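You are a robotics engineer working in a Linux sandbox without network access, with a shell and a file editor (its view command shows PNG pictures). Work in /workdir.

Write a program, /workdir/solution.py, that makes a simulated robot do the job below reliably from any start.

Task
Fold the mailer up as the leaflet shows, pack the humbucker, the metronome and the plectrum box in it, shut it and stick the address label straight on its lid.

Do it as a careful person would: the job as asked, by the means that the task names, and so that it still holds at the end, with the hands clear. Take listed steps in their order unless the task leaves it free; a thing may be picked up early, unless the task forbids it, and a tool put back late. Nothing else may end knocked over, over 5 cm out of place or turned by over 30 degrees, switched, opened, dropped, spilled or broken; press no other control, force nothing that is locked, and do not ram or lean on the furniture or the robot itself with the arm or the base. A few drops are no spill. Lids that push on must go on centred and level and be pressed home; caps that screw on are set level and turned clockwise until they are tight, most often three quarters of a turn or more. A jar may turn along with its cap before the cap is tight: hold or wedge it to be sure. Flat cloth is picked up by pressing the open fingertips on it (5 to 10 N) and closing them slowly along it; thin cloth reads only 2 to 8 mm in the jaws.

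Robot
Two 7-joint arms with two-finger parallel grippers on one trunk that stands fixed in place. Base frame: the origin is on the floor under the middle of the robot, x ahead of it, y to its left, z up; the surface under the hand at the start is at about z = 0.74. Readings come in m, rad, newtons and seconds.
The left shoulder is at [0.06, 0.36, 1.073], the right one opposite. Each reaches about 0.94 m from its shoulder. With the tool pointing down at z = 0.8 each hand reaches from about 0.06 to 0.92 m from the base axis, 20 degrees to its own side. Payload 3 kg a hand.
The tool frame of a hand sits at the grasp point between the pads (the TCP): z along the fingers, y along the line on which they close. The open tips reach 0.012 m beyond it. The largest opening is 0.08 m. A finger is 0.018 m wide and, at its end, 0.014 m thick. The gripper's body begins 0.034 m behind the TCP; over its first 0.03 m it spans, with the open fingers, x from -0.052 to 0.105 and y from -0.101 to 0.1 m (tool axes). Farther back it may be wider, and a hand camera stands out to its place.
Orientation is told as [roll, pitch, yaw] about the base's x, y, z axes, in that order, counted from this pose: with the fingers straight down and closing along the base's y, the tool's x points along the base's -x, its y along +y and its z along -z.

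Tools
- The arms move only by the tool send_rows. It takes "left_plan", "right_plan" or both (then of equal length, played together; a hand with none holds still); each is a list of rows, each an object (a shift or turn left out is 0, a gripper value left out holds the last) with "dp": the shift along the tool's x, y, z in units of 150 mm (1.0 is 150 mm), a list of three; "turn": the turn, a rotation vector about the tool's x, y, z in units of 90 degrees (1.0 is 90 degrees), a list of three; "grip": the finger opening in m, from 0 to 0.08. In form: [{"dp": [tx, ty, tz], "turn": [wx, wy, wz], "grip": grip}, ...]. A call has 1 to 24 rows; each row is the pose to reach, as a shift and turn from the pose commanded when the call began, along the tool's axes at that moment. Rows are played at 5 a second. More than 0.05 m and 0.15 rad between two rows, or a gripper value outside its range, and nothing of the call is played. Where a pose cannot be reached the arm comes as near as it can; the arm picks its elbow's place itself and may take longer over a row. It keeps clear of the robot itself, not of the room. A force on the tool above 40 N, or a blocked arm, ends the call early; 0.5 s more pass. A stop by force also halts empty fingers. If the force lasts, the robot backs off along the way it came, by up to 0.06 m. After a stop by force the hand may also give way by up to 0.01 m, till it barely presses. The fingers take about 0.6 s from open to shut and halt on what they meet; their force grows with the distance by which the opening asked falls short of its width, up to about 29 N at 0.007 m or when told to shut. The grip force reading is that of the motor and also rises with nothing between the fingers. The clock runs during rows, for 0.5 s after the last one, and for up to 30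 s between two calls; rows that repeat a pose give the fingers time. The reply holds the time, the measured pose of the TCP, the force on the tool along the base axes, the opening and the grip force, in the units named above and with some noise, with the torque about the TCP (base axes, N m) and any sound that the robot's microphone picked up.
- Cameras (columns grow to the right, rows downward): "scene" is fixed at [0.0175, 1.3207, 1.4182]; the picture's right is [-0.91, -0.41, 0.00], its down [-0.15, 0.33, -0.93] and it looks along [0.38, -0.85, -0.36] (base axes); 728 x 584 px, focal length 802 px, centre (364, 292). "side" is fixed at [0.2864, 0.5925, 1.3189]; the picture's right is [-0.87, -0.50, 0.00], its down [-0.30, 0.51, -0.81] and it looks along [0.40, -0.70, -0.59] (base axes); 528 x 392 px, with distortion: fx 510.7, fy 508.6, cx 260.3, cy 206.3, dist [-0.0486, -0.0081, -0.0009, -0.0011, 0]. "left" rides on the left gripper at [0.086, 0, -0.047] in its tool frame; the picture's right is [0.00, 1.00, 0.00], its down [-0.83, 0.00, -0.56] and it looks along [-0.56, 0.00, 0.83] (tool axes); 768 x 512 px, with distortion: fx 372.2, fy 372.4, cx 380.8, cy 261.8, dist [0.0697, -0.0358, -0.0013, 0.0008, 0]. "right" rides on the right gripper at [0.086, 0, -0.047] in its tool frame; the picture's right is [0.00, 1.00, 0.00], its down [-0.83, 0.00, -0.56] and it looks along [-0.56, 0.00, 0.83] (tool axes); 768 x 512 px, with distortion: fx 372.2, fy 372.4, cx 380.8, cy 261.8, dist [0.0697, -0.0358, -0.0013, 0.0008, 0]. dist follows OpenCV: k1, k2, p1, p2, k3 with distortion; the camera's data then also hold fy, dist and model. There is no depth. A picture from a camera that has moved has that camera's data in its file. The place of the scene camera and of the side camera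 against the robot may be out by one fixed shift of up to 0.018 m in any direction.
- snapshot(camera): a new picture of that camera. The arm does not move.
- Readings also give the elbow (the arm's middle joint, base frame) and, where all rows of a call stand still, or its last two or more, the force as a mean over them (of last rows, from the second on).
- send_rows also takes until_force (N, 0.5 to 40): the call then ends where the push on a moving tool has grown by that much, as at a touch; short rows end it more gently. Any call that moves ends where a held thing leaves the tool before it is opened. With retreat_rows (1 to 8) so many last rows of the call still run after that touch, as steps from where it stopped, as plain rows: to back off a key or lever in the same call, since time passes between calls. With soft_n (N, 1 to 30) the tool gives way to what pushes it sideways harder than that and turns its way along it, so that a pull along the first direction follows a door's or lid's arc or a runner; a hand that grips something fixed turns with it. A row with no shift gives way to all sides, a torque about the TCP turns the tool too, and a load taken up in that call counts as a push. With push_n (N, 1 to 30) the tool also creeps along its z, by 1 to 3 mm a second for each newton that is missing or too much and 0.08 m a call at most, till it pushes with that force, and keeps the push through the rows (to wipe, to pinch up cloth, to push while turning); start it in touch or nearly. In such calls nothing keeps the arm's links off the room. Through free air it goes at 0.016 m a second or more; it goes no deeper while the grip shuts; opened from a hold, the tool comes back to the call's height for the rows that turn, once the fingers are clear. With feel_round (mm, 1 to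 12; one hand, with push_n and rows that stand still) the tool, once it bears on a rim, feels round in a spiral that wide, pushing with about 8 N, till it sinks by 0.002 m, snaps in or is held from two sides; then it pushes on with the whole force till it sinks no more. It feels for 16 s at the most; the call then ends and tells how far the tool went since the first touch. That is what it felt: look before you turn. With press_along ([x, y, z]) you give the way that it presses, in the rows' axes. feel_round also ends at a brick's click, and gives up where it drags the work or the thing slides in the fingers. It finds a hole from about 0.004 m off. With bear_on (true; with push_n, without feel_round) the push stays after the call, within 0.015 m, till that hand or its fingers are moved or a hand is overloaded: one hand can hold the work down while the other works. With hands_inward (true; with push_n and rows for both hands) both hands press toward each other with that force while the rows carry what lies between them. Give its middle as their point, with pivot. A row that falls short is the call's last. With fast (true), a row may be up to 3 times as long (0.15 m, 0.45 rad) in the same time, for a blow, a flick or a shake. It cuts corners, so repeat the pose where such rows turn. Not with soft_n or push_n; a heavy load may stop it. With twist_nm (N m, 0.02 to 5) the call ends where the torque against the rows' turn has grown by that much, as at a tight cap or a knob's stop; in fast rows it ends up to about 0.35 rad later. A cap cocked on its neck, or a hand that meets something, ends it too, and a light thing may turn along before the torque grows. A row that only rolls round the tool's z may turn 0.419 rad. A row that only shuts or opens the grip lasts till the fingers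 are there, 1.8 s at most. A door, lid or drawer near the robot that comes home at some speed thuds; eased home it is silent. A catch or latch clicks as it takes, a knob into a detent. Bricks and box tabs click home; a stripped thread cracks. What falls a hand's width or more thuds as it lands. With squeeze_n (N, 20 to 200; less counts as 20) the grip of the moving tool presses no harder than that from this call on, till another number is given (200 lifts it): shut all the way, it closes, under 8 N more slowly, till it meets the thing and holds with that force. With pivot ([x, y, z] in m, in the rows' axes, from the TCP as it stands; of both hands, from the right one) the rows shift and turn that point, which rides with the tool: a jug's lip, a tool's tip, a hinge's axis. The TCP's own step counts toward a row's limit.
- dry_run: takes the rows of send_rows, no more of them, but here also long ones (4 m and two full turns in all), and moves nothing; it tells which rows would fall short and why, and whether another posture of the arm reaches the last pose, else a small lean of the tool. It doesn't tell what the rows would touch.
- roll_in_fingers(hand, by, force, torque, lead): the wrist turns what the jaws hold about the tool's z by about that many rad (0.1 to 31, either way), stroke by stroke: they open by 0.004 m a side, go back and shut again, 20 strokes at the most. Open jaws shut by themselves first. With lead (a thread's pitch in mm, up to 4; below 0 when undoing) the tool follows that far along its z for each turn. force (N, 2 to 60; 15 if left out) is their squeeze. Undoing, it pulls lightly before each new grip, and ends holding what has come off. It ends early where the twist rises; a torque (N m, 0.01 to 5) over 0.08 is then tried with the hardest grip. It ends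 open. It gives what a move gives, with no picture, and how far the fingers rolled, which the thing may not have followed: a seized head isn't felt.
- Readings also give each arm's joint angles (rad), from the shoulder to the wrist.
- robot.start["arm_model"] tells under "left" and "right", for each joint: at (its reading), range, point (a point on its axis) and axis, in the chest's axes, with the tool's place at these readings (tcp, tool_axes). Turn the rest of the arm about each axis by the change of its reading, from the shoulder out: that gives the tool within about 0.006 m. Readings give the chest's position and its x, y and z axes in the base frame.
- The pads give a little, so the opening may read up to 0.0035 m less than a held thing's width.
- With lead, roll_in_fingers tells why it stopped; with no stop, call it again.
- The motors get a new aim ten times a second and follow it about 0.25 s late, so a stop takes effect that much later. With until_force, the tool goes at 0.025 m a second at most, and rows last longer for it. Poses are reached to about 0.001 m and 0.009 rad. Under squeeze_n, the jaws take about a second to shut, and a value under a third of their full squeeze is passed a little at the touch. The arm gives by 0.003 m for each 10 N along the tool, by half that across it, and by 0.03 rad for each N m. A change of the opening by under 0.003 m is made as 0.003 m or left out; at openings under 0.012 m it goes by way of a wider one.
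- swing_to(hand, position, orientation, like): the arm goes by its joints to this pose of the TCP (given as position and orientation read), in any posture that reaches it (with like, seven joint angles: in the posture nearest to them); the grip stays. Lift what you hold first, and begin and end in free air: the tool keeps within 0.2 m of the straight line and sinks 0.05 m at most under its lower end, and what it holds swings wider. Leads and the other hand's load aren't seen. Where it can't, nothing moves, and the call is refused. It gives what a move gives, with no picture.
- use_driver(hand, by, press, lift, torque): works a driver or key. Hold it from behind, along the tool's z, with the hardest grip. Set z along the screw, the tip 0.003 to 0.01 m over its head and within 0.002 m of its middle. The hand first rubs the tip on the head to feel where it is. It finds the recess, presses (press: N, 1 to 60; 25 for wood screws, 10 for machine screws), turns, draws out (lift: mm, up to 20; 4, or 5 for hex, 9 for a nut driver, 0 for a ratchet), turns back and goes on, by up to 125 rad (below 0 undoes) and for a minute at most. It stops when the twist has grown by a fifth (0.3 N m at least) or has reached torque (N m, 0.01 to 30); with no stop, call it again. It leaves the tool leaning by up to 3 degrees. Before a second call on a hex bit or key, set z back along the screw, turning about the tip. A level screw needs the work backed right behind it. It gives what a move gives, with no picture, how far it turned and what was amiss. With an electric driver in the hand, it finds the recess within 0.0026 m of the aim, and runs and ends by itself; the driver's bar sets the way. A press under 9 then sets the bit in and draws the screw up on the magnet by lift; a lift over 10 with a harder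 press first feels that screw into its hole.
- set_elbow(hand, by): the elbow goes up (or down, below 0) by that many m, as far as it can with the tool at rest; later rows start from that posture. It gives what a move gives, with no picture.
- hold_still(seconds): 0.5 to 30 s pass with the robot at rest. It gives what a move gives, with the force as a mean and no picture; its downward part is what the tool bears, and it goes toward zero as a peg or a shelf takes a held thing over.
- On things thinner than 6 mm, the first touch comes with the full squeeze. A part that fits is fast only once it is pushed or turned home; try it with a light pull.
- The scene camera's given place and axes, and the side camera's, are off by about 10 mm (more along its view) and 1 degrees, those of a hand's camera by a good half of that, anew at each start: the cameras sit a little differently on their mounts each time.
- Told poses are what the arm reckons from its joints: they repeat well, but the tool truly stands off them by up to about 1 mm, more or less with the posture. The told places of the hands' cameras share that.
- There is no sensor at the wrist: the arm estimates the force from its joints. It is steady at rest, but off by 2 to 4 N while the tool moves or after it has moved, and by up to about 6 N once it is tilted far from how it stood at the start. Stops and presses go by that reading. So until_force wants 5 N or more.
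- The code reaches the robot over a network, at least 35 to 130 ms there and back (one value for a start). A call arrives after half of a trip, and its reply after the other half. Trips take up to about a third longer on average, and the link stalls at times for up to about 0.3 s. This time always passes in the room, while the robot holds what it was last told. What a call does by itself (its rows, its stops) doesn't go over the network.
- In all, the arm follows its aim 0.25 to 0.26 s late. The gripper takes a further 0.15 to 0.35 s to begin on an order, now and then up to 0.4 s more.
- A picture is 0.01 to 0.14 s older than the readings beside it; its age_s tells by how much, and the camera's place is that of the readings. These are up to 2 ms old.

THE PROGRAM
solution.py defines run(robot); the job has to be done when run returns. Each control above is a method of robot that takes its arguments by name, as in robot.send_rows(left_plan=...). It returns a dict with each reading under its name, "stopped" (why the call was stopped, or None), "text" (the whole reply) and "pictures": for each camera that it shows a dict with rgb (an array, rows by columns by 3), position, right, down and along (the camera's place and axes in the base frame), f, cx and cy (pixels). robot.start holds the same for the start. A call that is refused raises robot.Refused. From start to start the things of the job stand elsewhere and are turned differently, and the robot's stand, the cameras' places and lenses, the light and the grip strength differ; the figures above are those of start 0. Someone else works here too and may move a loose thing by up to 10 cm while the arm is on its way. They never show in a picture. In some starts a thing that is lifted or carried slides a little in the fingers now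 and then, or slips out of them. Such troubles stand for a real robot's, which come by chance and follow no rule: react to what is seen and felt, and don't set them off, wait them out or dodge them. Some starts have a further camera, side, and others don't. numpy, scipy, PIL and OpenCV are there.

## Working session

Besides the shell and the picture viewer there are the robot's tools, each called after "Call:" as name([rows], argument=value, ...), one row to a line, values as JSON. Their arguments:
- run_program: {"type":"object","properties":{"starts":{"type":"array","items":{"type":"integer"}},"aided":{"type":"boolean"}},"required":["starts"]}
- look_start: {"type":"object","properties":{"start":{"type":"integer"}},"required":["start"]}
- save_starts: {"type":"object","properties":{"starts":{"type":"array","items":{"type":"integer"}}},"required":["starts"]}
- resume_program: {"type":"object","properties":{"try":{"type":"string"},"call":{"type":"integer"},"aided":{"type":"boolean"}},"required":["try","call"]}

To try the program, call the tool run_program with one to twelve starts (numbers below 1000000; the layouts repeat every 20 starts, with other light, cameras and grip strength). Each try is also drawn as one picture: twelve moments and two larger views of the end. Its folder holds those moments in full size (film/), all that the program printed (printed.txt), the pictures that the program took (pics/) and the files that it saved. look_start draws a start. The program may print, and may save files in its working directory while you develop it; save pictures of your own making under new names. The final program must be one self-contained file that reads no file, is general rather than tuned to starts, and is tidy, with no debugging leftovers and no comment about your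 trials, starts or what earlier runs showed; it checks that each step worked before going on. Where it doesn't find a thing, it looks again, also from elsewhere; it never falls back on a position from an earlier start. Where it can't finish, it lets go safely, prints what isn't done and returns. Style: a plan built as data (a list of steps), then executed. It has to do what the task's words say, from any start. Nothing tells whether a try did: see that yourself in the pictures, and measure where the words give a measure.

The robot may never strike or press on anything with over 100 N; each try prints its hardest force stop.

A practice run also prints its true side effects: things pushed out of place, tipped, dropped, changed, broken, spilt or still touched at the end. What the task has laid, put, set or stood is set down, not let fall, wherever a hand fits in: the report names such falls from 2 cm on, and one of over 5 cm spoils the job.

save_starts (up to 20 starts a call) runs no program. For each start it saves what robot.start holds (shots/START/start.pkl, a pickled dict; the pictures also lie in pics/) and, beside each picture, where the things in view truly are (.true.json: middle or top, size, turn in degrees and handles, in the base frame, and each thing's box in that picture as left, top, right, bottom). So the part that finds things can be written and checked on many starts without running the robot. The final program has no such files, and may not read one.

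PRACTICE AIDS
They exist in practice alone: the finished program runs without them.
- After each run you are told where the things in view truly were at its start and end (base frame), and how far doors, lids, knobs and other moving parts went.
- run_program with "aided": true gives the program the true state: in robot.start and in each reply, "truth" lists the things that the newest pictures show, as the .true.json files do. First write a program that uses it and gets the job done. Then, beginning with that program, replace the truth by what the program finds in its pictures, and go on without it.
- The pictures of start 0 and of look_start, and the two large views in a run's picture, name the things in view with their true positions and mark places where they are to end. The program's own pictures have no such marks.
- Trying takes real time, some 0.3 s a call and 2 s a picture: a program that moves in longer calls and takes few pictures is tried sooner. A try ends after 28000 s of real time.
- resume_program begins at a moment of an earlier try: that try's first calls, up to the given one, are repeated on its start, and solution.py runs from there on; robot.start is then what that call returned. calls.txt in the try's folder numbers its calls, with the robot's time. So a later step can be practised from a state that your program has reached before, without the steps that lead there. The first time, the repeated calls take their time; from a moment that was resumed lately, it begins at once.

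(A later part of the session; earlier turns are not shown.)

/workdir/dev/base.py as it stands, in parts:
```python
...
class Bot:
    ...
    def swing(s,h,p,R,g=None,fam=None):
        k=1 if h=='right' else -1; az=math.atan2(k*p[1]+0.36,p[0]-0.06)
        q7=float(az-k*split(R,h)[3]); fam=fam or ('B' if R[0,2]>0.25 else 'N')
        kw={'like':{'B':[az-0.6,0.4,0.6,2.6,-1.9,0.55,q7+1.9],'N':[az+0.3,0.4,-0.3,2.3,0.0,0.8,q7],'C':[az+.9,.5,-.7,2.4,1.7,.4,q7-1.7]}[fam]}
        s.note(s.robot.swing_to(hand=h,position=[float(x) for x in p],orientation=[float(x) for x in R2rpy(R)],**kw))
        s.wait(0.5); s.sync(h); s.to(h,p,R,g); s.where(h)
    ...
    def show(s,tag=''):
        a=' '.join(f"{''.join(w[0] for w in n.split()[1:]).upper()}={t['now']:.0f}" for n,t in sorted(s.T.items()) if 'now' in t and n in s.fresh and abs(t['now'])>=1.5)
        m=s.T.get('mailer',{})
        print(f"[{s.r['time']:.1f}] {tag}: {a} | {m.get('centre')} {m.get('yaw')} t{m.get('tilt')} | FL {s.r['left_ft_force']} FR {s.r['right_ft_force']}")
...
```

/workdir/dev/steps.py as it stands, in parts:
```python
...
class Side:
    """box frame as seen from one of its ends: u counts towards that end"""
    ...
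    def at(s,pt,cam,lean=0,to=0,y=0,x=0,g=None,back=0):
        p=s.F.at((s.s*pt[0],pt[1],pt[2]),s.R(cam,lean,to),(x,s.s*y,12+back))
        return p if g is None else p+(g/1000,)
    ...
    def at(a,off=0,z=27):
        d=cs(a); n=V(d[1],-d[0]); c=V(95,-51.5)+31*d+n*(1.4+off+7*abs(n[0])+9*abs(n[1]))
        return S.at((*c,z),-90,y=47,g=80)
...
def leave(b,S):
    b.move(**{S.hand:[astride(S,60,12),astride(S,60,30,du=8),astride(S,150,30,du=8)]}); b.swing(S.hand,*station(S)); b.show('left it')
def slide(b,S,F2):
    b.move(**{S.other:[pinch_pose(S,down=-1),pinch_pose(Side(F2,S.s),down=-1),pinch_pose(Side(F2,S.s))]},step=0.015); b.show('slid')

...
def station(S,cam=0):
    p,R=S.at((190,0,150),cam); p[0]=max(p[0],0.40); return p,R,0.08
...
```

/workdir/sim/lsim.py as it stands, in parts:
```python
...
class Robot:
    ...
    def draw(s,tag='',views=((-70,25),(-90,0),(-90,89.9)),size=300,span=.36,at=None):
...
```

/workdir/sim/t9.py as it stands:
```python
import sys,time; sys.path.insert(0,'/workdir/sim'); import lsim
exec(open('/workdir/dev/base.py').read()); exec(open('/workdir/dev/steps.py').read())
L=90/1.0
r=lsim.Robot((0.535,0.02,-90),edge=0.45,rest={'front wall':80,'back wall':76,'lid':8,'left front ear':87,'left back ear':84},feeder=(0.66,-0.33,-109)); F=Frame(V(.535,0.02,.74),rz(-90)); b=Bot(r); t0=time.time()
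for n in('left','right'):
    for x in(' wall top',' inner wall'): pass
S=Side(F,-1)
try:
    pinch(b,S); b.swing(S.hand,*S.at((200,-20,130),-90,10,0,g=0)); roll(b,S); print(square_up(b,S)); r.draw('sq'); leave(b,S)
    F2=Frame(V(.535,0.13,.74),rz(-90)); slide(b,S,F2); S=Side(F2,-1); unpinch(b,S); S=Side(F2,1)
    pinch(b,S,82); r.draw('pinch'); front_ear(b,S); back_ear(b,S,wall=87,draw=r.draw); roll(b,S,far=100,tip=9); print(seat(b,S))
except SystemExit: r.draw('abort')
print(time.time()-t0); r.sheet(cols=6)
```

```bash
cd /workdir && ls && ls runs | tail -5 && wc -l dev/*.py sim/*.py && cat dev/base.py
```

```text
dev
dump.py
last.sh
pics
runs
shots
sim
solution.py
start0
v
035_start1
036_start1
037_start1
038_start1
039_start1
  171 dev/base.py
   20 dev/camutil.py
   23 dev/e1.py
   40 dev/e10.py
   35 dev/e11.py
   41 dev/e12.py
   11 dev/e13.py
    6 dev/e14.py
    6 dev/e15.py
   18 dev/e16.py
    9 dev/e17.py
   10 dev/e18.py
   12 dev/e19.py
   32 dev/e2.py
   11 dev/e20.py
    9 dev/e21.py
   18 dev/e22.py
   25 dev/e23.py
   19 dev/e24.py
   17 dev/e25.py
   44 dev/e3.py
   54 dev/e4.py
   21 dev/e5.py
   53 dev/e6.py
   23 dev/e7.py
   29 dev/e8.py
   28 dev/e9.py
   15 dev/geomfit.py
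   15 dev/mont.py
   14 dev/r1.py
   18 dev/roll_old.py
  136 dev/steps.py
   48 sim/kin.py
   19 sim/kp.py
  248 sim/lsim.py
   13 sim/t0.py
   28 sim/t1.py
   17 sim/t10.py
   19 sim/t11.py
   10 sim/t12.py
   26 sim/t2.py
    9 sim/t3.py
    6 sim/t4.py
    9 sim/t5.py
    8 sim/t6.py
    9 sim/t7.py
    6 sim/t8.py
   13 sim/t9.py
 1471 total
import math, os, pickle, time
import numpy as np, cv2
from scipy.spatial.transform import Rotation as Rot, Slerp

DOWN = np.diag([-1.0, 1.0, -1.0])
d2r = math.radians
def rx(a): return Rot.from_rotvec([d2r(a),0,0]).as_matrix()
def ry(a): return Rot.from_rotvec([0,d2r(a),0]).as_matrix()
def rz(a): return Rot.from_rotvec([0,0,d2r(a)]).as_matrix()
def rpy2R(o): return Rot.from_euler('xyz', o).as_matrix() @ DOWN
def R2rpy(R): return Rot.from_matrix(R @ DOWN).as_euler('xyz')
def rotvec(R): return Rot.from_matrix(R).as_rotvec()
def V(*a): return np.array(a,float)
np.set_printoptions(precision=4,suppress=True,linewidth=200)
HANDS=('left','right')

def split(R,h):
    """lean vector and heading of the tool, the heading within the wrist's range"""
    z=-R[:,2]; ax=V(-z[1],z[0],0); n=np.linalg.norm(ax); t=ax/n*math.atan2(n,z[2]) if n>1e-9 else ax
    Y=Rot.from_rotvec(-t).as_matrix()@R@DOWN; k=1 if h=='right' else -1
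    return np.append(t,k*((k*math.atan2(Y[1,0],Y[0,0])+2.2)%(2*math.pi)-2.2))
def join(x): return Rot.from_rotvec(x[:3]).as_matrix()@rz(math.degrees(x[3]))@DOWN
class Bot:
    def __init__(s,robot):
        s.robot=robot; s.r=robot.start; s.cmd={}; s.T={}
        s.note(robot.start)
        for h in HANDS: s.sync(h)
    def note(s,r):
        if 'left_position' in r: s.r=r
        s.fresh=set()
        for t in r.get('truth',[]) or []:
            s.T[t['name']]=t; s.fresh.add(t['name'])
        return r
    def pose(s,h): return np.array(s.r[h+'_position']), rpy2R(s.r[h+'_orientation'])
    def force(s,h): return np.array(s.r[h+'_ft_force'])
    def sync(s,h): s.cmd[h]=s.pose(h)
    def swing(s,h,p,R,g=None,fam=None):
        k=1 if h=='right' else -1; az=math.atan2(k*p[1]+0.36,p[0]-0.06)
        q7=float(az-k*split(R,h)[3]); fam=fam or ('B' if R[0,2]>0.25 else 'N')
        kw={'like':{'B':[az-0.6,0.4,0.6,2.6,-1.9,0.55,q7+1.9],'N':[az+0.3,0.4,-0.3,2.3,0.0,0.8,q7],'C':[az+.9,.5,-.7,2.4,1.7,.4,q7-1.7]}[fam]}
        s.note(s.robot.swing_to(hand=h,position=[float(x) for x in p],orientation=[float(x) for x in R2rpy(R)],**kw))
        s.wait(0.5); s.sync(h); s.to(h,p,R,g); s.where(h)
    def fine(s,h,p,R=None,**kw):
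        s.to(h,p,R,**kw); p,R=s.cmd[h]; s.sync(h); return s.to(h,p,R)
    def move(s,step=0.03,astep=0.12,grip=None,**kw):
        """left=[(p,R[,grip])...], right=[...]"""
        paths={h:kw.pop(h) for h in HANDS if h in kw}
        n=max(len(p) for p in paths.values())
        rows={h:[] for h in paths}
        cur={h:s.cmd[h] for h in paths}
        for i in range(n):
            tg={h:paths[h][min(i,len(paths[h])-1)] for h in paths}
            k=1
            for h in paths:
                k=max(k,math.ceil(np.linalg.norm(tg[h][0]-cur[h][0])/step-1e-6),math.ceil(max(np.linalg.norm(split(tg[h][1],h)-split(cur[h][1],h)),np.linalg.norm(rotvec(cur[h][1].T@tg[h][1])))/astep-1e-6))
            for h in paths:
                w0=split(cur[h][1],h); w=split(tg[h][1],h)-w0
                for j in range(1,k+1):
                    rows[h].append((cur[h][0]+(tg[h][0]-cur[h][0])*j/k,join(w0+w*j/k),tg[h][2] if len(tg[h])>2 else None))
                cur[h]=tg[h][:2]
        N=len(next(iter(rows.values())))
        for a in range(0,N,24):
            plans={}
            for h in rows:
                p0,R0=s.cmd[h]; pl=[]
                for p,R,g in rows[h][a:a+24]:
                    d={'dp':[float(x) for x in R0.T@(p-p0)/0.15],'turn':[float(x) for x in rotvec(R0.T@R)/(math.pi/2)]}
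                    if g is not None: d['grip']=float(g)
                    pl.append(d)
                plans[h+'_plan']=pl
            r=s.note(s.robot.send_rows(**plans,**kw))
            extra=[l for l in r['text'].split('\n') if l and not l.startswith(('left_','right_','chest','time','left joints allow','right joints allow','truth','stops so far')) and 'as much as was asked' not in l]
            if extra: print('   >>',extra)
            for h in rows: s.cmd[h]=rows[h][a:a+24][-1][:2]
            if 'out of reach' in r['text'] and getattr(s,'lenient',0): [s.where(h) for h in HANDS]
            elif 'out of reach' in r['text'] or (r['stopped'] and 'until_force' not in kw and 'twist_nm' not in kw):
                for h in HANDS: s.where(h)
                s.snap('scene'); s.show('abort'); pad(); raise SystemExit
            if r['stopped'] or 'push_n' in kw or 'soft_n' in kw:
                for h in rows: s.sync(h)
                if r['stopped']: return r
        return r
    def to(s,h,p=None,R=None,g=None,**kw):
        p=s.cmd[h][0] if p is None else np.array(p,float); R=s.cmd[h][1] if R is None else R
        return s.move(**{h:[(p,R) if g is None else (p,R,g)]},**kw)
    def by(s,h,d,**kw): return s.to(h,s.cmd[h][0]+np.array(d),**kw)
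    def lift(s,h,dz=0.03):
        s.by(h,[0,0,dz]); s.wait(0.5); s.sync(h)
    def grip(s,h,g,**kw): return s.to(h,g=g,**kw)
    def snap(s,c):
        r=s.note(s.robot.snapshot(camera=c)); return r['pictures'][c]
    def wait(s,t): return s.note(s.robot.hold_still(seconds=t))
    def show(s,tag=''):
        a=' '.join(f"{''.join(w[0] for w in n.split()[1:]).upper()}={t['now']:.0f}" for n,t in sorted(s.T.items()) if 'now' in t and n in s.fresh and abs(t['now'])>=1.5)
        m=s.T.get('mailer',{})
        print(f"[{s.r['time']:.1f}] {tag}: {a} | {m.get('centre')} {m.get('yaw')} t{m.get('tilt')} | FL {s.r['left_ft_force']} FR {s.r['right_ft_force']}")
    def where(s,h):
        print('   ',h,s.r[h+'_position'],np.round(np.degrees(s.r[h+'_orientation']),1),'cmd err',np.round((s.pose(h)[0]-s.cmd[h][0])*1000,1),'w',s.r[h+'_gripper_width'],'q',s.r[h+'_joint angles'])

def truth_frame(b):
    """mailer frame from the truth list"""
    m=b.T['mailer']; O=np.array(m['centre']); yaw=m['yaw']
    best=[]
    for n,(u,v) in {'mailer left inner wall':(-158,0),'mailer right inner wall':(158,0),'mailer left wall top':(-151.1,0),'mailer right wall top':(151.1,0),'mailer left outer wall':(-98.3,0),'mailer right outer wall':(98.3,0)}.items():
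        if n in b.fresh and 'pivot' in b.T[n]:
            d=np.array(b.T[n]['pivot'])-O
            if np.hypot(*d[:2])>0.08:
                a=math.degrees(math.atan2(d[1],d[0]))+(180 if u<0 else 0)
                best.append((a-yaw+180)%360-180)
    if best: yaw+=float(np.clip(np.mean(best),-0.5,0.5))
    O[2]=0.74
    return O,rz(yaw)
def pad():
    if 'lsim' not in globals(): print('\n'*2+' '*3000)

class Frame:
    """mailer frame, mm"""
    def __init__(s,O,M): s.O=np.array(O,float); s.M=M
    def W(s,u,v,z): return s.O+s.M@V(u,v,z)/1000
    def loc(s,p): return s.M.T@(np.array(p)-s.O)*1000
    def R(s,cam,lean=0,to=0):
        """camera side towards angle cam (deg from +u), hand's top leaning by lean towards angle to"""
        ax=rz(to+90)@V(1,0,0)
        return s.M@Rot.from_rotvec(ax*d2r(lean)).as_matrix()@rz(cam+180)@DOWN
    def at(s,pt,R,off=(0,0,12)):
        """tcp pose that puts the tool point off (mm) at pt"""
        return (s.W(*pt)-R@V(*off)/1000,R)
def press(b,h,F,pt,R,g,n=25):
    b.to(h,*F.at((pt[0],pt[1],90),R),g=g)
    b.fine(h,*F.at((pt[0],pt[1],pt[2]+6),R))
    b.to(h,*F.at((pt[0],pt[1],pt[2]-6),R),until_force=6,step=0.001)
    b.to(h,push_n=n,bear_on=True); b.wait(1)
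def ang(b,*names):
    return ' '.join(f"{n}={b.T['mailer '+n]['now']:.0f}" for n in names if 'mailer '+n in b.fresh)
def rep(b,F,h,off,tag):
    p,Rm=b.pose(h); print('    pt',F.loc(p+Rm@V(*off)/1000).round(1),'w',b.r[h+'_gripper_width'],end=' '); b.show(tag)
def ysign(F,R,d):
    """sign of tool y that points along d (mailer frame)"""
    return float(np.sign((F.M.T@R)[:,1]@V(*d)))
def touch(b,h,F,pt,R,off,g=None):
    b.to(h,*F.at((pt[0],pt[1],70),R,off),g=g)
    b.fine(h,*F.at((pt[0],pt[1],6),R,off))
    b.to(h,*F.at((pt[0],pt[1],-5),R,off),until_force=6,step=0.001)
    p,Rm=b.pose(h); z=F.loc(p+Rm@V(*off)/1000)[2]; print('   touch z',round(z,2),b.force(h))
    b.fine(h,*F.at((pt[0],pt[1],z+3),R,off))
    return z
def hold(b,h,F,pt,R,g,deep=7,off=(0,0,12)):
    """position-controlled press; pt z is the surface under the tool point"""
    b.to(h,*F.at((pt[0],pt[1],pt[2]+70),R,off),g=g)
    b.to(h,*F.at((pt[0],pt[1],pt[2]+4),R,off))
    b.to(h,*F.at((pt[0],pt[1],pt[2]-deep),R,off),step=0.002)
def sweep(theta,L,lean,d,half=1.4):
    """fingertip corner (outward, up) that holds a flap of length L at angle theta"""
    a,l=d2r(theta),d2r(lean); p=V(math.cos(a),math.sin(a)); n=V(math.sin(a),-math.cos(a))
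    q=L*p+half*n+d*V(-math.sin(l),-math.cos(l)) if theta<90-lean else (L-d)*p+half*n
    return q[0],q[1]+1.4
def angles(b,tag,cams=('scene',)):
    for c in cams: b.snap(c)
    b.show(tag)
def dry(b,**paths):
    plans={}
    for h,pl in paths.items():
        p0,R0=b.cmd[h]
        plans[h+'_plan']=[{'dp':[float(x) for x in R0.T@(p-p0)/0.15],'turn':[float(x) for x in rotvec(R0.T@R)/(math.pi/2)]} for p,R in pl]
    try: r=b.robot.dry_run(**plans)
    except b.robot.Refused as e: return 'REFUSED '+str(e)
    return r['text']
def run(robot):
    try: run_(robot)
    except SystemExit: pass
    pad()
```

```bash
cd /workdir && cat dev/steps.py
```

```text
def cs(a): return V(math.cos(d2r(a)),math.sin(d2r(a)))
def blend(table,x):
    t=np.array(table,float); return [np.interp(x,t[:,0],c) for c in t[:,1:].T]
class Side:
    """box frame as seen from one of its ends: u counts towards that end"""
    def __init__(s,F,sign): s.F=F; s.s=sign; s.hand='right' if sign>0 else 'left'; s.other='left' if sign>0 else 'right'
    def R(s,cam,lean=0,to=0): return s.F.R(cam,lean,to) if s.s>0 else s.F.R(180-cam,lean,180-to)
    def at(s,pt,cam,lean=0,to=0,y=0,x=0,g=None,back=0):
        p=s.F.at((s.s*pt[0],pt[1],pt[2]),s.R(cam,lean,to),(x,s.s*y,12+back))
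        return p if g is None else p+(g/1000,)
def swivel(pose,c,w):
    Q=Rot.from_rotvec(w).as_matrix(); return (c+Q@(pose[0]-c),Q@pose[1])+tuple(pose[2:])
def pinch_pose(S,wall=90,g=None,back=0,h=31,down=0):
    p=S.at((-63,-51.5,1.4+h-down),180,22,180,g=g,back=back)
    return swivel(p,S.F.W(0,-51.5,1.4),S.F.M[:,0]*d2r(90-wall))
def front_ear(b,S,top=148,dwell=3):
    def at(a,off=0,z=27):
        d=cs(a); n=V(d[1],-d[0]); c=V(95,-51.5)+31*d+n*(1.4+off+7*abs(n[0])+9*abs(n[1]))
        return S.at((*c,z),-90,y=47,g=80)
    b.move(**{S.hand:[at(0,8,90),at(0,8)]+[at(a) for a in np.linspace(0,top,10)]})
    b.wait(dwell); b.show('front ear top')
    b.move(**{S.hand:[at(a) for a in np.linspace(top,75,4)[1:]]+[at(75,6,90)]}); b.show('front ear')
BACK_EAR=[(0,0,36,0,80,40,26,14),(30,-15,36,6,80,38,26,12),(55,-45,30,19,60,37,28,10),(75,-75,24,22,25,36,29,8),(100,-90,24,20,10,36,29,8),(150,-90,24,21,10,36,29,10)]
def back_ear(b,S,wall=80,top=145,dwell=6,draw=None):
    up=V(0,*cs(wall)); inn=V(0,*cs(wall+90))
    def at(a,d=(0,0,0),back=0):
        cam,lu,lv,g,r,h,off=blend(BACK_EAR,a); c,s=cs(a)
        return S.at(V(95,51.5,1.4)+(V(c,0,0)+inn*s)*r+up*h+(V(s,0,0)-inn*c)*off+d,cam,math.hypot(lu,lv),math.degrees(math.atan2(-lv,lu)),y=g/2+7,g=g,back=back)
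    b.swing(S.hand,*at(0,(35,0,90))); b.move(**{S.hand:[at(0,(35,10,0)),at(0,(0,10,0))]}); draw and draw('be0')
    for a0,a1 in((0,45),(45,100),(100,top)):
        b.move(**{S.hand:[at(a) for a in np.linspace(a0,a1,4)[1:]]}); draw and draw(f'be{a1}'); b.show(f'back ear {a1}'); b.where(S.hand)
    b.wait(dwell); b.show('back ear top')
    b.move(**{S.hand:[at(100),at(85),at(85,(15,0,0)),at(85,(15,0,0),70)]}); b.show('back ear')
    b.swing(S.hand,*S.at((200,-20,130),-90,10,0,g=0))
ROLL=[(209,16,26,0),(198,27,32,0),(182,41,39,0),(165,56,45,0),(147,69,48,10),(130,77,50,45),(116,76,50,60),(100,74,50,55),(84,74,47,48),(71,74,45,42),(62,60,25,42),(63,45,10,38),(70,30,0,30),(80,22,0,20)]
def roll_pose(S,u,z,lean,g,du=0,dz=0):
    """u, z: the pad's edge of the inner fingertip"""
    return S.at((u+du,-20,z+dz),-90,lean,0,y=g/2,g=g)
def roll(b,S,draw=None,far=212,tip=6,wall=85):
    F=S.F; held=pinch_pose(S); pivot=F.W(-S.s*far,0,0); path=[roll_pose(S,*r) for r in ROLL]
    tipped=swivel(pinch_pose(S,wall),pivot,-S.s*F.M[:,1]*d2r(tip))
    b.move(**{S.other:[tipped],S.hand:[roll_pose(S,*ROLL[0],25,80)]}); b.show('tipped')
    b.move(**{S.hand:[roll_pose(S,*ROLL[0],25)]}); draw and draw('under')
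    b.move(**{S.other:[tipped,held,pinch_pose(S,down=5)],S.hand:[path[0],path[1],path[1]]},step=0.008); b.show('lifted'); draw and draw('lifted')
    for k in range(2,len(path)):
        b.move(**{S.hand:[path[k]]},step=0.012); b.show(f'fold {k}'); draw and draw(f'f{k}')
def astride(S,z,g,lean=0,du=0):
    """fingers either side of the double wall, the outer one on its face; z is the height of the palm"""
    pose=S.at((99.7-max(g,9.7)/2+du,-20,z-46),-90,g=g)
    return swivel(pose,S.F.W(S.s*95,0,35),-S.s*S.F.M[:,1]*d2r(lean))
def seat(b,S,say=None):
    def go(*a,**k):
        r=b.move(**{S.hand:[astride(S,*a,**k)]*2},step=0.003); b.show(f'astride {a}'); say and say()
        return 'click' in r['text']
    return go(62,12) or go(55,12) or go(51,12) or go(51,0) or go(51,12)
def square_up(b,S,wall=82,say=None):
    T=Side(S.F,-S.s); H=S.other
    def go(*a,**k):
        r=b.move(**{S.hand:[astride(S,*a,**k)]*2},step=0.003); b.show(f'astride {a}'); say and say()
        return 'click' in r['text']
    go(63,16); go(56,16); unpinch(b,S)
    b.move(**{H:[lid_at(T,(150,150,190)),lid_pose(T,62,110),lid_pose(T,62,40),lid_pose(T,76,40)]}); b.show('behind'); say and say()
    b.move(**{H:[lid_pose(T,100,40)]},step=0.01); b.show('pushed'); say and say()
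    go(56,0); go(52,0,lean=2)
    b.move(**{H:[lid_pose(T,76,40),lid_pose(T,76,110),station(T)]}); b.show('lid free'); say and say()
    pinch(b,S,wall,down=2,end=92); say and say()
    return go(51,12) or go(51,0) or go(50,12)
def unpinch(b,S):
    b.move(**{S.other:[pinch_pose(S)]}); b.grip(S.other,0.03)
    b.move(**{S.other:[pinch_pose(S,80,g=30),pinch_pose(S,80,g=30,back=90)]}); b.swing(S.other,*station(Side(S.F,-S.s)))
def leave(b,S):
    b.move(**{S.hand:[astride(S,60,12),astride(S,60,30,du=8),astride(S,150,30,du=8)]}); b.swing(S.hand,*station(S)); b.show('left it')
def slide(b,S,F2):
    b.move(**{S.other:[pinch_pose(S,down=-1),pinch_pose(Side(F2,S.s),down=-1),pinch_pose(Side(F2,S.s))]},step=0.015); b.show('slid')

def bear(b,hand,at,force=28,high=70,drag=(0,0,0)):
    """at(z) is the pose that is z above touch"""
    low=at(-5); low=(low[0]+V(*drag)/1000,)+low[1:]
    b.move(**{hand:[at(high),at(4)]}); b.move(**{hand:[at(0),low]},step=0.003)
    b.move(**{hand:[low]*3},push_n=force,bear_on=True,press_along=[float(x) for x in low[1].T@V(0,0,-1)]); b.cmd[hand]=low[:2]
def unbear(b,hand,at,high=70):
    b.move(**{hand:[at(20)]}); b.wait(0.5); b.sync(hand); b.move(**{hand:[at(high)]})
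def base_hold(S): return lambda z: S.at((-52,-4,2.8+z),-90,22,90,x=-9,g=78)
def flap_hold(S): return lambda z: S.at((-183,0,2.8+z),180,10,180,x=9,g=68)
def wall_pose(S,a,lean=28,d=14,extra=0):
    o,z=sweep(a,53,lean,d); p=S.at((30,-51.5-o-extra,z),90,lean,-90,x=9,y=-47,g=80); return p
def wall_hover(S): return S.at((35,-118,40),90,28,-90,x=9,y=-47,g=80)
def wall_side(S): return S.at((85,-100,90),90,28,-90,x=9,y=-47,g=80)
def wall_turn(S):
    p,R,g=S.at((160,-90,130),90,28,-90,x=9,y=-47,g=80); p[0]=max(p[0],0.38); return p,R,g
def station(S,cam=0):
    p,R=S.at((190,0,150),cam); p[0]=max(p[0],0.40); return p,R,0.08
def lid_at(S,pt): return S.at(pt,-80,55,10,y=-40,g=80)
def lid_pose(S,a,u=64,r=170): return lid_at(S,(u,*(V(51.5,1.4)+r*cs(a)+13*cs(a-90))))
def lever_pose(S,z): return S.at((-50,-96,2.8+z),-90,x=-9,g=30)
def raise_back(b,S,top=64,edge=75,draw=None):
    b.move(**{S.other:[lever_pose(S,60),lever_pose(S,4)],S.hand:[lid_at(S,(140,140,170)),lid_at(S,(108,218,130))]})
    b.move(**{S.other:[lever_pose(S,-(96-edge)*math.tan(d2r(15))-1.5)]},step=0.002); angles(b,'lever'); print(b.T.get('mailer tuck flap',{}).get('centre'))
    b.move(**{S.hand:[lid_at(S,(108,218,34)),lid_at(S,(62,218,34)),lid_pose(S,17)]}); draw and draw('under')
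    b.move(**{S.other:[lever_pose(S,0),lever_pose(S,3),lever_pose(S,50)]}); b.show('propped')
    bear(b,S.other,base_hold(S),drag=(-2,0,0),high=55); b.show('held'); b.where(S.other)
    b.move(**{S.hand:[lid_pose(S,a) for a in np.linspace(19,top+8,7)[1:]]}); angles(b,'bw top'); draw and draw('bw')
    b.move(**{S.hand:[lid_pose(S,a) for a in(50,35,22)]+[lid_pose(S,22,104),lid_at(S,(150,180,170)),station(S)]}); b.show('bw')
def crease_front(b,S,dwell=10,draw=None):
    b.swing(S.hand,*wall_turn(S)); b.move(**{S.hand:[wall_side(S),wall_hover(S),wall_pose(S,-4,extra=14)]})
    b.move(**{S.hand:[wall_pose(S,a) for a in np.linspace(-4,143,16)]}); b.wait(dwell); b.show('fw top'); b.where(S.hand); b.where(S.other); draw and draw('fw2')
    b.move(**{S.hand:[wall_pose(S,a) for a in np.linspace(143,68,5)[1:]]+[wall_pose(S,68,extra=25),wall_hover(S),wall_side(S),wall_turn(S)]}); b.show('fw')
    b.swing(S.hand,*station(S))
def crease_back(b,S,dwell=25,draw=None):
    b.move(**{S.hand:[lid_at(S,(130,180,170)),lid_pose(S,20,104),lid_pose(S,20),lid_pose(S,29)]})
    unbear(b,S.other,base_hold(S)); b.show('let go')
    bear(b,S.other,flap_hold(S)); b.show('held')
    b.move(**{S.hand:[lid_pose(S,a) for a in np.linspace(29,152,15)[1:]]}); b.wait(dwell); angles(b,'bw top'); draw and draw('bw2')
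    b.move(**{S.hand:[lid_pose(S,a) for a in np.linspace(152,78,9)[1:]]+[lid_pose(S,78,104),station(S)]}); angles(b,'bw')
    unbear(b,S.other,flap_hold(S),90); angles(b,'free')

def cage_poses(x,y,yaw,z,gap=1.5):
    G=Frame(V(x,y,0.74),rz(yaw)); R=G.R(-90)
    return dict(left=G.at((-156.2-gap,61.8+gap,z),R)+(0,),right=G.at((156.2+gap,-61.8-gap,z),R)+(0,))
def cage(b,P,Q):
    def go(*poses,**kw): b.move(left=[p['left'] for p in poses],right=[p['right'] for p in poses],**kw)
    go(cage_poses(*P,60,6)); go(cage_poses(*P,5,6)); go(cage_poses(*P,0.7,6),cage_poses(*P,0.7),step=0.003)
    go(*[cage_poses(*(np.array(P)*(1-t)+np.array(Q)*t),0.7) for t in np.linspace(0,1,6)[1:]],step=0.008)
    go(cage_poses(*Q,0.7,5),cage_poses(*Q,70,5)); angles(b,'caged')
def pinch(b,S,wall=80,down=5,end=90):
    b.swing(S.other,*pinch_pose(S,wall,g=30,back=90),fam='C')
    b.move(**{S.other:[pinch_pose(S,wall,g=30,back=40),pinch_pose(S,wall,g=30,back=2)]})
    b.grip(S.other,0); b.show('pinched'); b.where(S.other)
    b.move(**{S.other:[pinch_pose(S,end),pinch_pose(S,end,down=down)]}); b.show('upright'); b.where(S.other)
def grasp_R(h,yaw):
    """tool down, closing across a thing whose long side points along yaw"""
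    k=1 if h=='right' else -1; return rz(k*((k*yaw+60)%180-60))@DOWN
def shift_item(b,h,name,x,y,yaw):
    t=b.T[name]; p=V(*t['centre'][:2],0.757); R=grasp_R(h,t['yaw']); q=V(x,y,0.757); Q=grasp_R(h,yaw); up=V(0,0,0.03)
    b.move(**{h:[(V(*b.cmd[h][0][:2],0.97),b.cmd[h][1]),(V(*p[:2],0.97),R,0.07),(p+2*up,R),(p,R)]},step=0.045); b.grip(h,0); b.where(h)
    b.move(**{h:[(p+up,R),(q+up,Q),(q+V(0,0,.001),Q)]}); b.grip(h,0.06); b.move(**{h:[(V(x,y,0.97),Q)]},step=0.045)
```

View /workdir/start0/pics/000_scene.png

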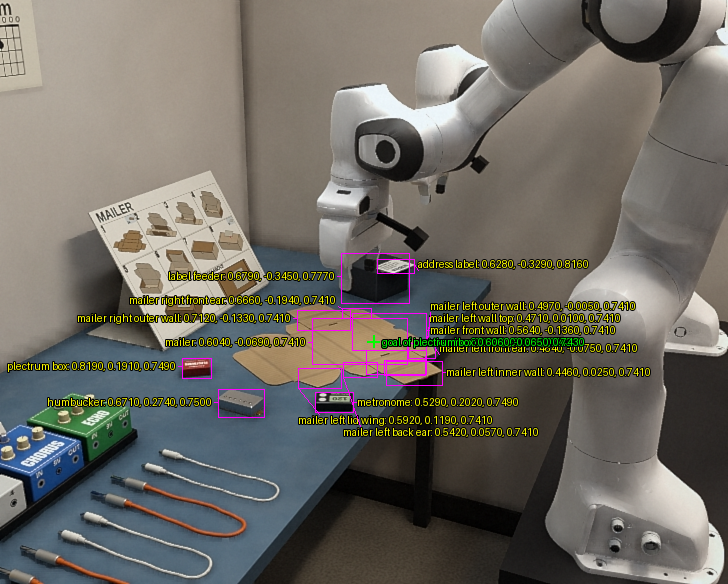

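```bash
cd /workdir && python - <<'E'
import re
s=open('dev/steps.py').read()
s=s.replace("return S.at((u+du,-20,z+dz),-90,lean,0,y=g/2,g=g)","return S.at((u+du,-29,z+dz),-90,lean,0,y=g/2,g=g)")
s=s.replace("pose=S.at((99.7-max(g,9.7)/2+du,-20,z-46),-90,g=g)","pose=S.at((99.7-max(g,9.7)/2+du,-29,z-46),-90,g=g)")
s=s.replace("def leave(b,S):","def leave(b,S,F2):").replace("b.swing(S.hand,*station(S)); b.show('left it')","b.swing(S.hand,*station(Side(F2,S.s))); b.show('left it')")
open('dev/steps.py','w').write(s)
s=open('sim/t9.py').read()
s=s.replace("r.draw('sq'); leave(b,S)","r.draw('sq')").replace("slide(b,S,F2);","leave(b,S,F2); slide(b,S,F2);")
open('sim/t9.py','w').write(s)
E
timeout 500 python sim/t9.py 2>&1 | cut -c1-200 | grep -v "^    \(left\|right\)"
```

```text
[4.6] pinched: BW=75 FW=79 LBE=84 LFE=87 L=8 | [0.535, 0.0198, 0.7418] -89.9 t0 | FL [0.0, 0.0, 0.0] FR [0.1, 0.0, -0.2]
[5.4] upright: BW=75 FW=90 LBE=84 LFE=87 L=8 | [0.535, 0.02, 0.7415] -89.9 t0 | FL [0.0, 0.0, 0.0] FR [-0.9, -1.5, 17.0]
[8.9] tipped: BW=75 FW=79 LBE=84 LFE=87 L=8 ROW=2 | [0.5351, 0.0189, 0.7581] -90.1 t7 | FL [0.0, 0.0, 0.0] FR [0.1, -0.1, -0.1]
[11.6] lifted: BW=75 FW=90 LBE=84 LFE=87 LIW=13 LOW=6 LWT=28 L=8 | [0.535, 0.0191, 0.7415] -90.0 t0 | FL [-1.1, 2.4, 0.5] FR [-1.0, -3.4, 15.4]
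[12.3] fold 2: BW=75 FW=90 LBE=84 LFE=87 LIW=13 LOW=11 LWT=40 L=8 | [0.535, 0.0191, 0.7415] -90.0 t0 | FL [-0.9, 1.4, -0.3] FR [-1.0, -3.2, 15.0]
[12.9] fold 3: BW=75 FW=90 LBE=84 LFE=87 LIW=13 LOW=23 LWT=46 L=8 | [0.535, 0.0192, 0.7416] -90.0 t0 | FL [-0.8, 1.8, -0.3] FR [-1.0, -3.1, 13.7]
[13.6] fold 4: BW=75 FW=90 LBE=84 LFE=87 LIW=12 LOW=39 LWT=44 L=8 | [0.535, 0.0192, 0.7416] -90.0 t0 | FL [-0.8, 1.6, -0.2] FR [-1.0, -2.9, 13.5]
[14.0] fold 5: BW=75 FW=90 LBE=84 LFE=87 LIW=12 LOW=49 LWT=45 L=8 | [0.535, 0.0192, 0.7416] -90.0 t0 | FL [-0.8, 1.5, 0.3] FR [-1.0, -2.8, 13.6]
[14.5] fold 6: BW=75 FW=90 LBE=84 LFE=87 LIW=13 LOW=53 LWT=54 L=8 | [0.5349, 0.0192, 0.7415] -90.0 t0 | FL [-1.0, 1.5, 0.8] FR [-1.1, -2.4, 13.8]
[15.1] fold 7: BW=75 FW=90 LBE=84 LFE=87 LIW=12 LOW=62 LWT=60 L=8 | [0.5349, 0.0193, 0.7415] -90.0 t0 | FL [-0.9, 1.9, 1.3] FR [-1.1, -2.4, 13.4]
[15.8] fold 8: BW=75 FW=90 LBE=84 LFE=88 LIW=11 LOW=75 LWT=60 L=8 | [0.5349, 0.0193, 0.7415] -90.0 t0 | FL [1.1, 1.7, 1.0] FR [-1.0, -3.4, 10.7]
[16.4] fold 9: BW=75 FW=90 LBE=88 LFE=89 LIW=9 LOW=87 LWT=53 L=8 | [0.5348, 0.0193, 0.7415] -90.0 t0 | FL [-1.0, 2.3, 0.4] FR [-1.0, -1.6, 12.7]
[17.3] fold 10: BW=76 FW=90 LBE=97 LFE=89 LIW=22 LOW=90 LWT=65 L=8 | [0.5349, 0.0193, 0.7415] -90.0 t0 | FL [-1.3, 1.7, 2.4] FR [-1.1, -2.2, 12.3]
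[18.1] fold 11: BW=76 FW=90 LBE=92 LFE=89 LIW=49 LOW=87 LWT=66 L=8 | [0.5349, 0.0193, 0.7415] -90.0 t0 | FL [-1.0, 1.3, 3.5] FR [-1.1, -2.0, 12.1]
   ?? t=18.8 {'apart': 0.193}
[18.8] fold 12: BW=76 FW=90 LBE=90 LFE=89 LIW=81 LOW=88 LWT=62 L=8 | [0.5349, 0.0191, 0.7415] -90.0 t0 | FL [-0.9, 1.5, 5.2] FR [-1.1, -2.6, 11.5]
   ?? t=19.2 {'apart': 0.198}
[19.2] fold 13: BW=76 FW=90 LBE=89 LFE=89 LIW=102 LOW=88 LWT=60 L=8 | [0.5348, 0.0189, 0.7415] -90.0 t0 | FL [-0.2, -2.5, 4.0] FR [-1.9, -3.5, 11.4]
   ?? t=20.1 {'apart': 0.198}
[20.1] astride (63, 16): BW=77 FW=90 LBE=89 LFE=89 LIW=110 LOW=89 LWT=59 L=8 | [0.5347, 0.019, 0.7415] -90.0 t0 | FL [1.7, -1.9, 2.9] FR [0.3, -2.2, 8.9]
   !! t=21.1 {('left wall top', 'left:body'): np.float64(7.0)}
   ?? t=21.1 {'apart': 0.199}
[21.1] astride (56, 16): BW=77 FW=90 LBE=89 LFE=89 LIW=110 LOW=89 LWT=61 L=8 | [0.5347, 0.019, 0.7415] -90.0 t0 | FL [2.9, -2.0, 5.9] FR [-1.0, -2.3, 7.7]
   !! t=21.6 {('left wall top', 'left:body'): np.float64(3.8)}
   ?? t=21.6 {'apart': 0.199}
   !! t=22.2 {('left wall top', 'left:body'): np.float64(3.7)}
   ?? t=22.2 {'apart': 0.199}
   !! t=23.4 {('left wall top', 'left:body'): np.float64(3.5)}
   ?? t=23.4 {'apart': 0.196}
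   !! t=25.1 {('left wall top', 'left:body'): np.float64(3.3)}
   !! t=25.6 {('left wall top', 'left:body'): np.float64(3.1)}
   !! t=26.1 {('left wall top', 'left:body'): np.float64(3.0)}
   !! t=30.9 {('left wall top', 'left:body'): np.float64(2.9)}
[30.9] behind: BW=81 FW=88 LBE=89 LFE=89 LIW=102 LOW=89 LWT=70 L=8 | [0.5348, 0.0194, 0.7415] -89.8 t0 | FL [-0.5, -0.2, 7.8] FR [0.0, 0.0, 0.0]
   !! t=32.8 {('left wall top', 'left:body'): np.float64(2.6)}
[32.8] pushed: BW=90 FW=84 LBE=89 LFE=89 LIW=98 LOW=89 LWT=74 L=12 | [0.533, 0.0187, 0.7419] -90.8 t0 | FL [-0.4, -0.9, 4.4] FR [0.7, -0.0, -0.3]
   !! t=33.6 {('left wall top', 'left:body'): np.float64(23.0), ('front wall', 'left:body'): np.float64(8.4)}
[33.6] astride (56, 0): BW=90 FW=83 LBE=89 LFE=89 LIW=108 LOW=89 LWT=73 L=12 | [0.5333, 0.0185, 0.7416] -90.7 t0 | FL [-2.0, -0.1, 4.5] FR [0.7, -0.5, -0.1]
   !! t=34.5 {('left wall top', 'left:body'): np.float64(4.9)}
[34.5] astride (52, 0): BW=90 FW=84 LBE=89 LFE=89 LIW=106 LOW=90 LWT=75 L=12 | [0.5333, 0.0189, 0.7415] -90.6 t0 | FL [3.4, -4.9, 13.0] FR [0.6, 0.5, 0.3]
   !! t=37.2 {('left wall top', 'left:body'): np.float64(6.5), ('front wall', 'left:body'): np.float64(6.7)}
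   >> ['left force passed its limit [-19.5322   0.7622  42.7781]', 'heard: click']
[37.2] abort: BW=85 FW=85 LBE=89 LFE=89 LIW=91 LOW=90 LWT=91 L=8 | [0.5337, 0.02, 0.7414] -90.4 t0 | FL [0.0, 0.1, -0.2] FR [0.0, 0.0, 0.0]
7.039529323577881
```

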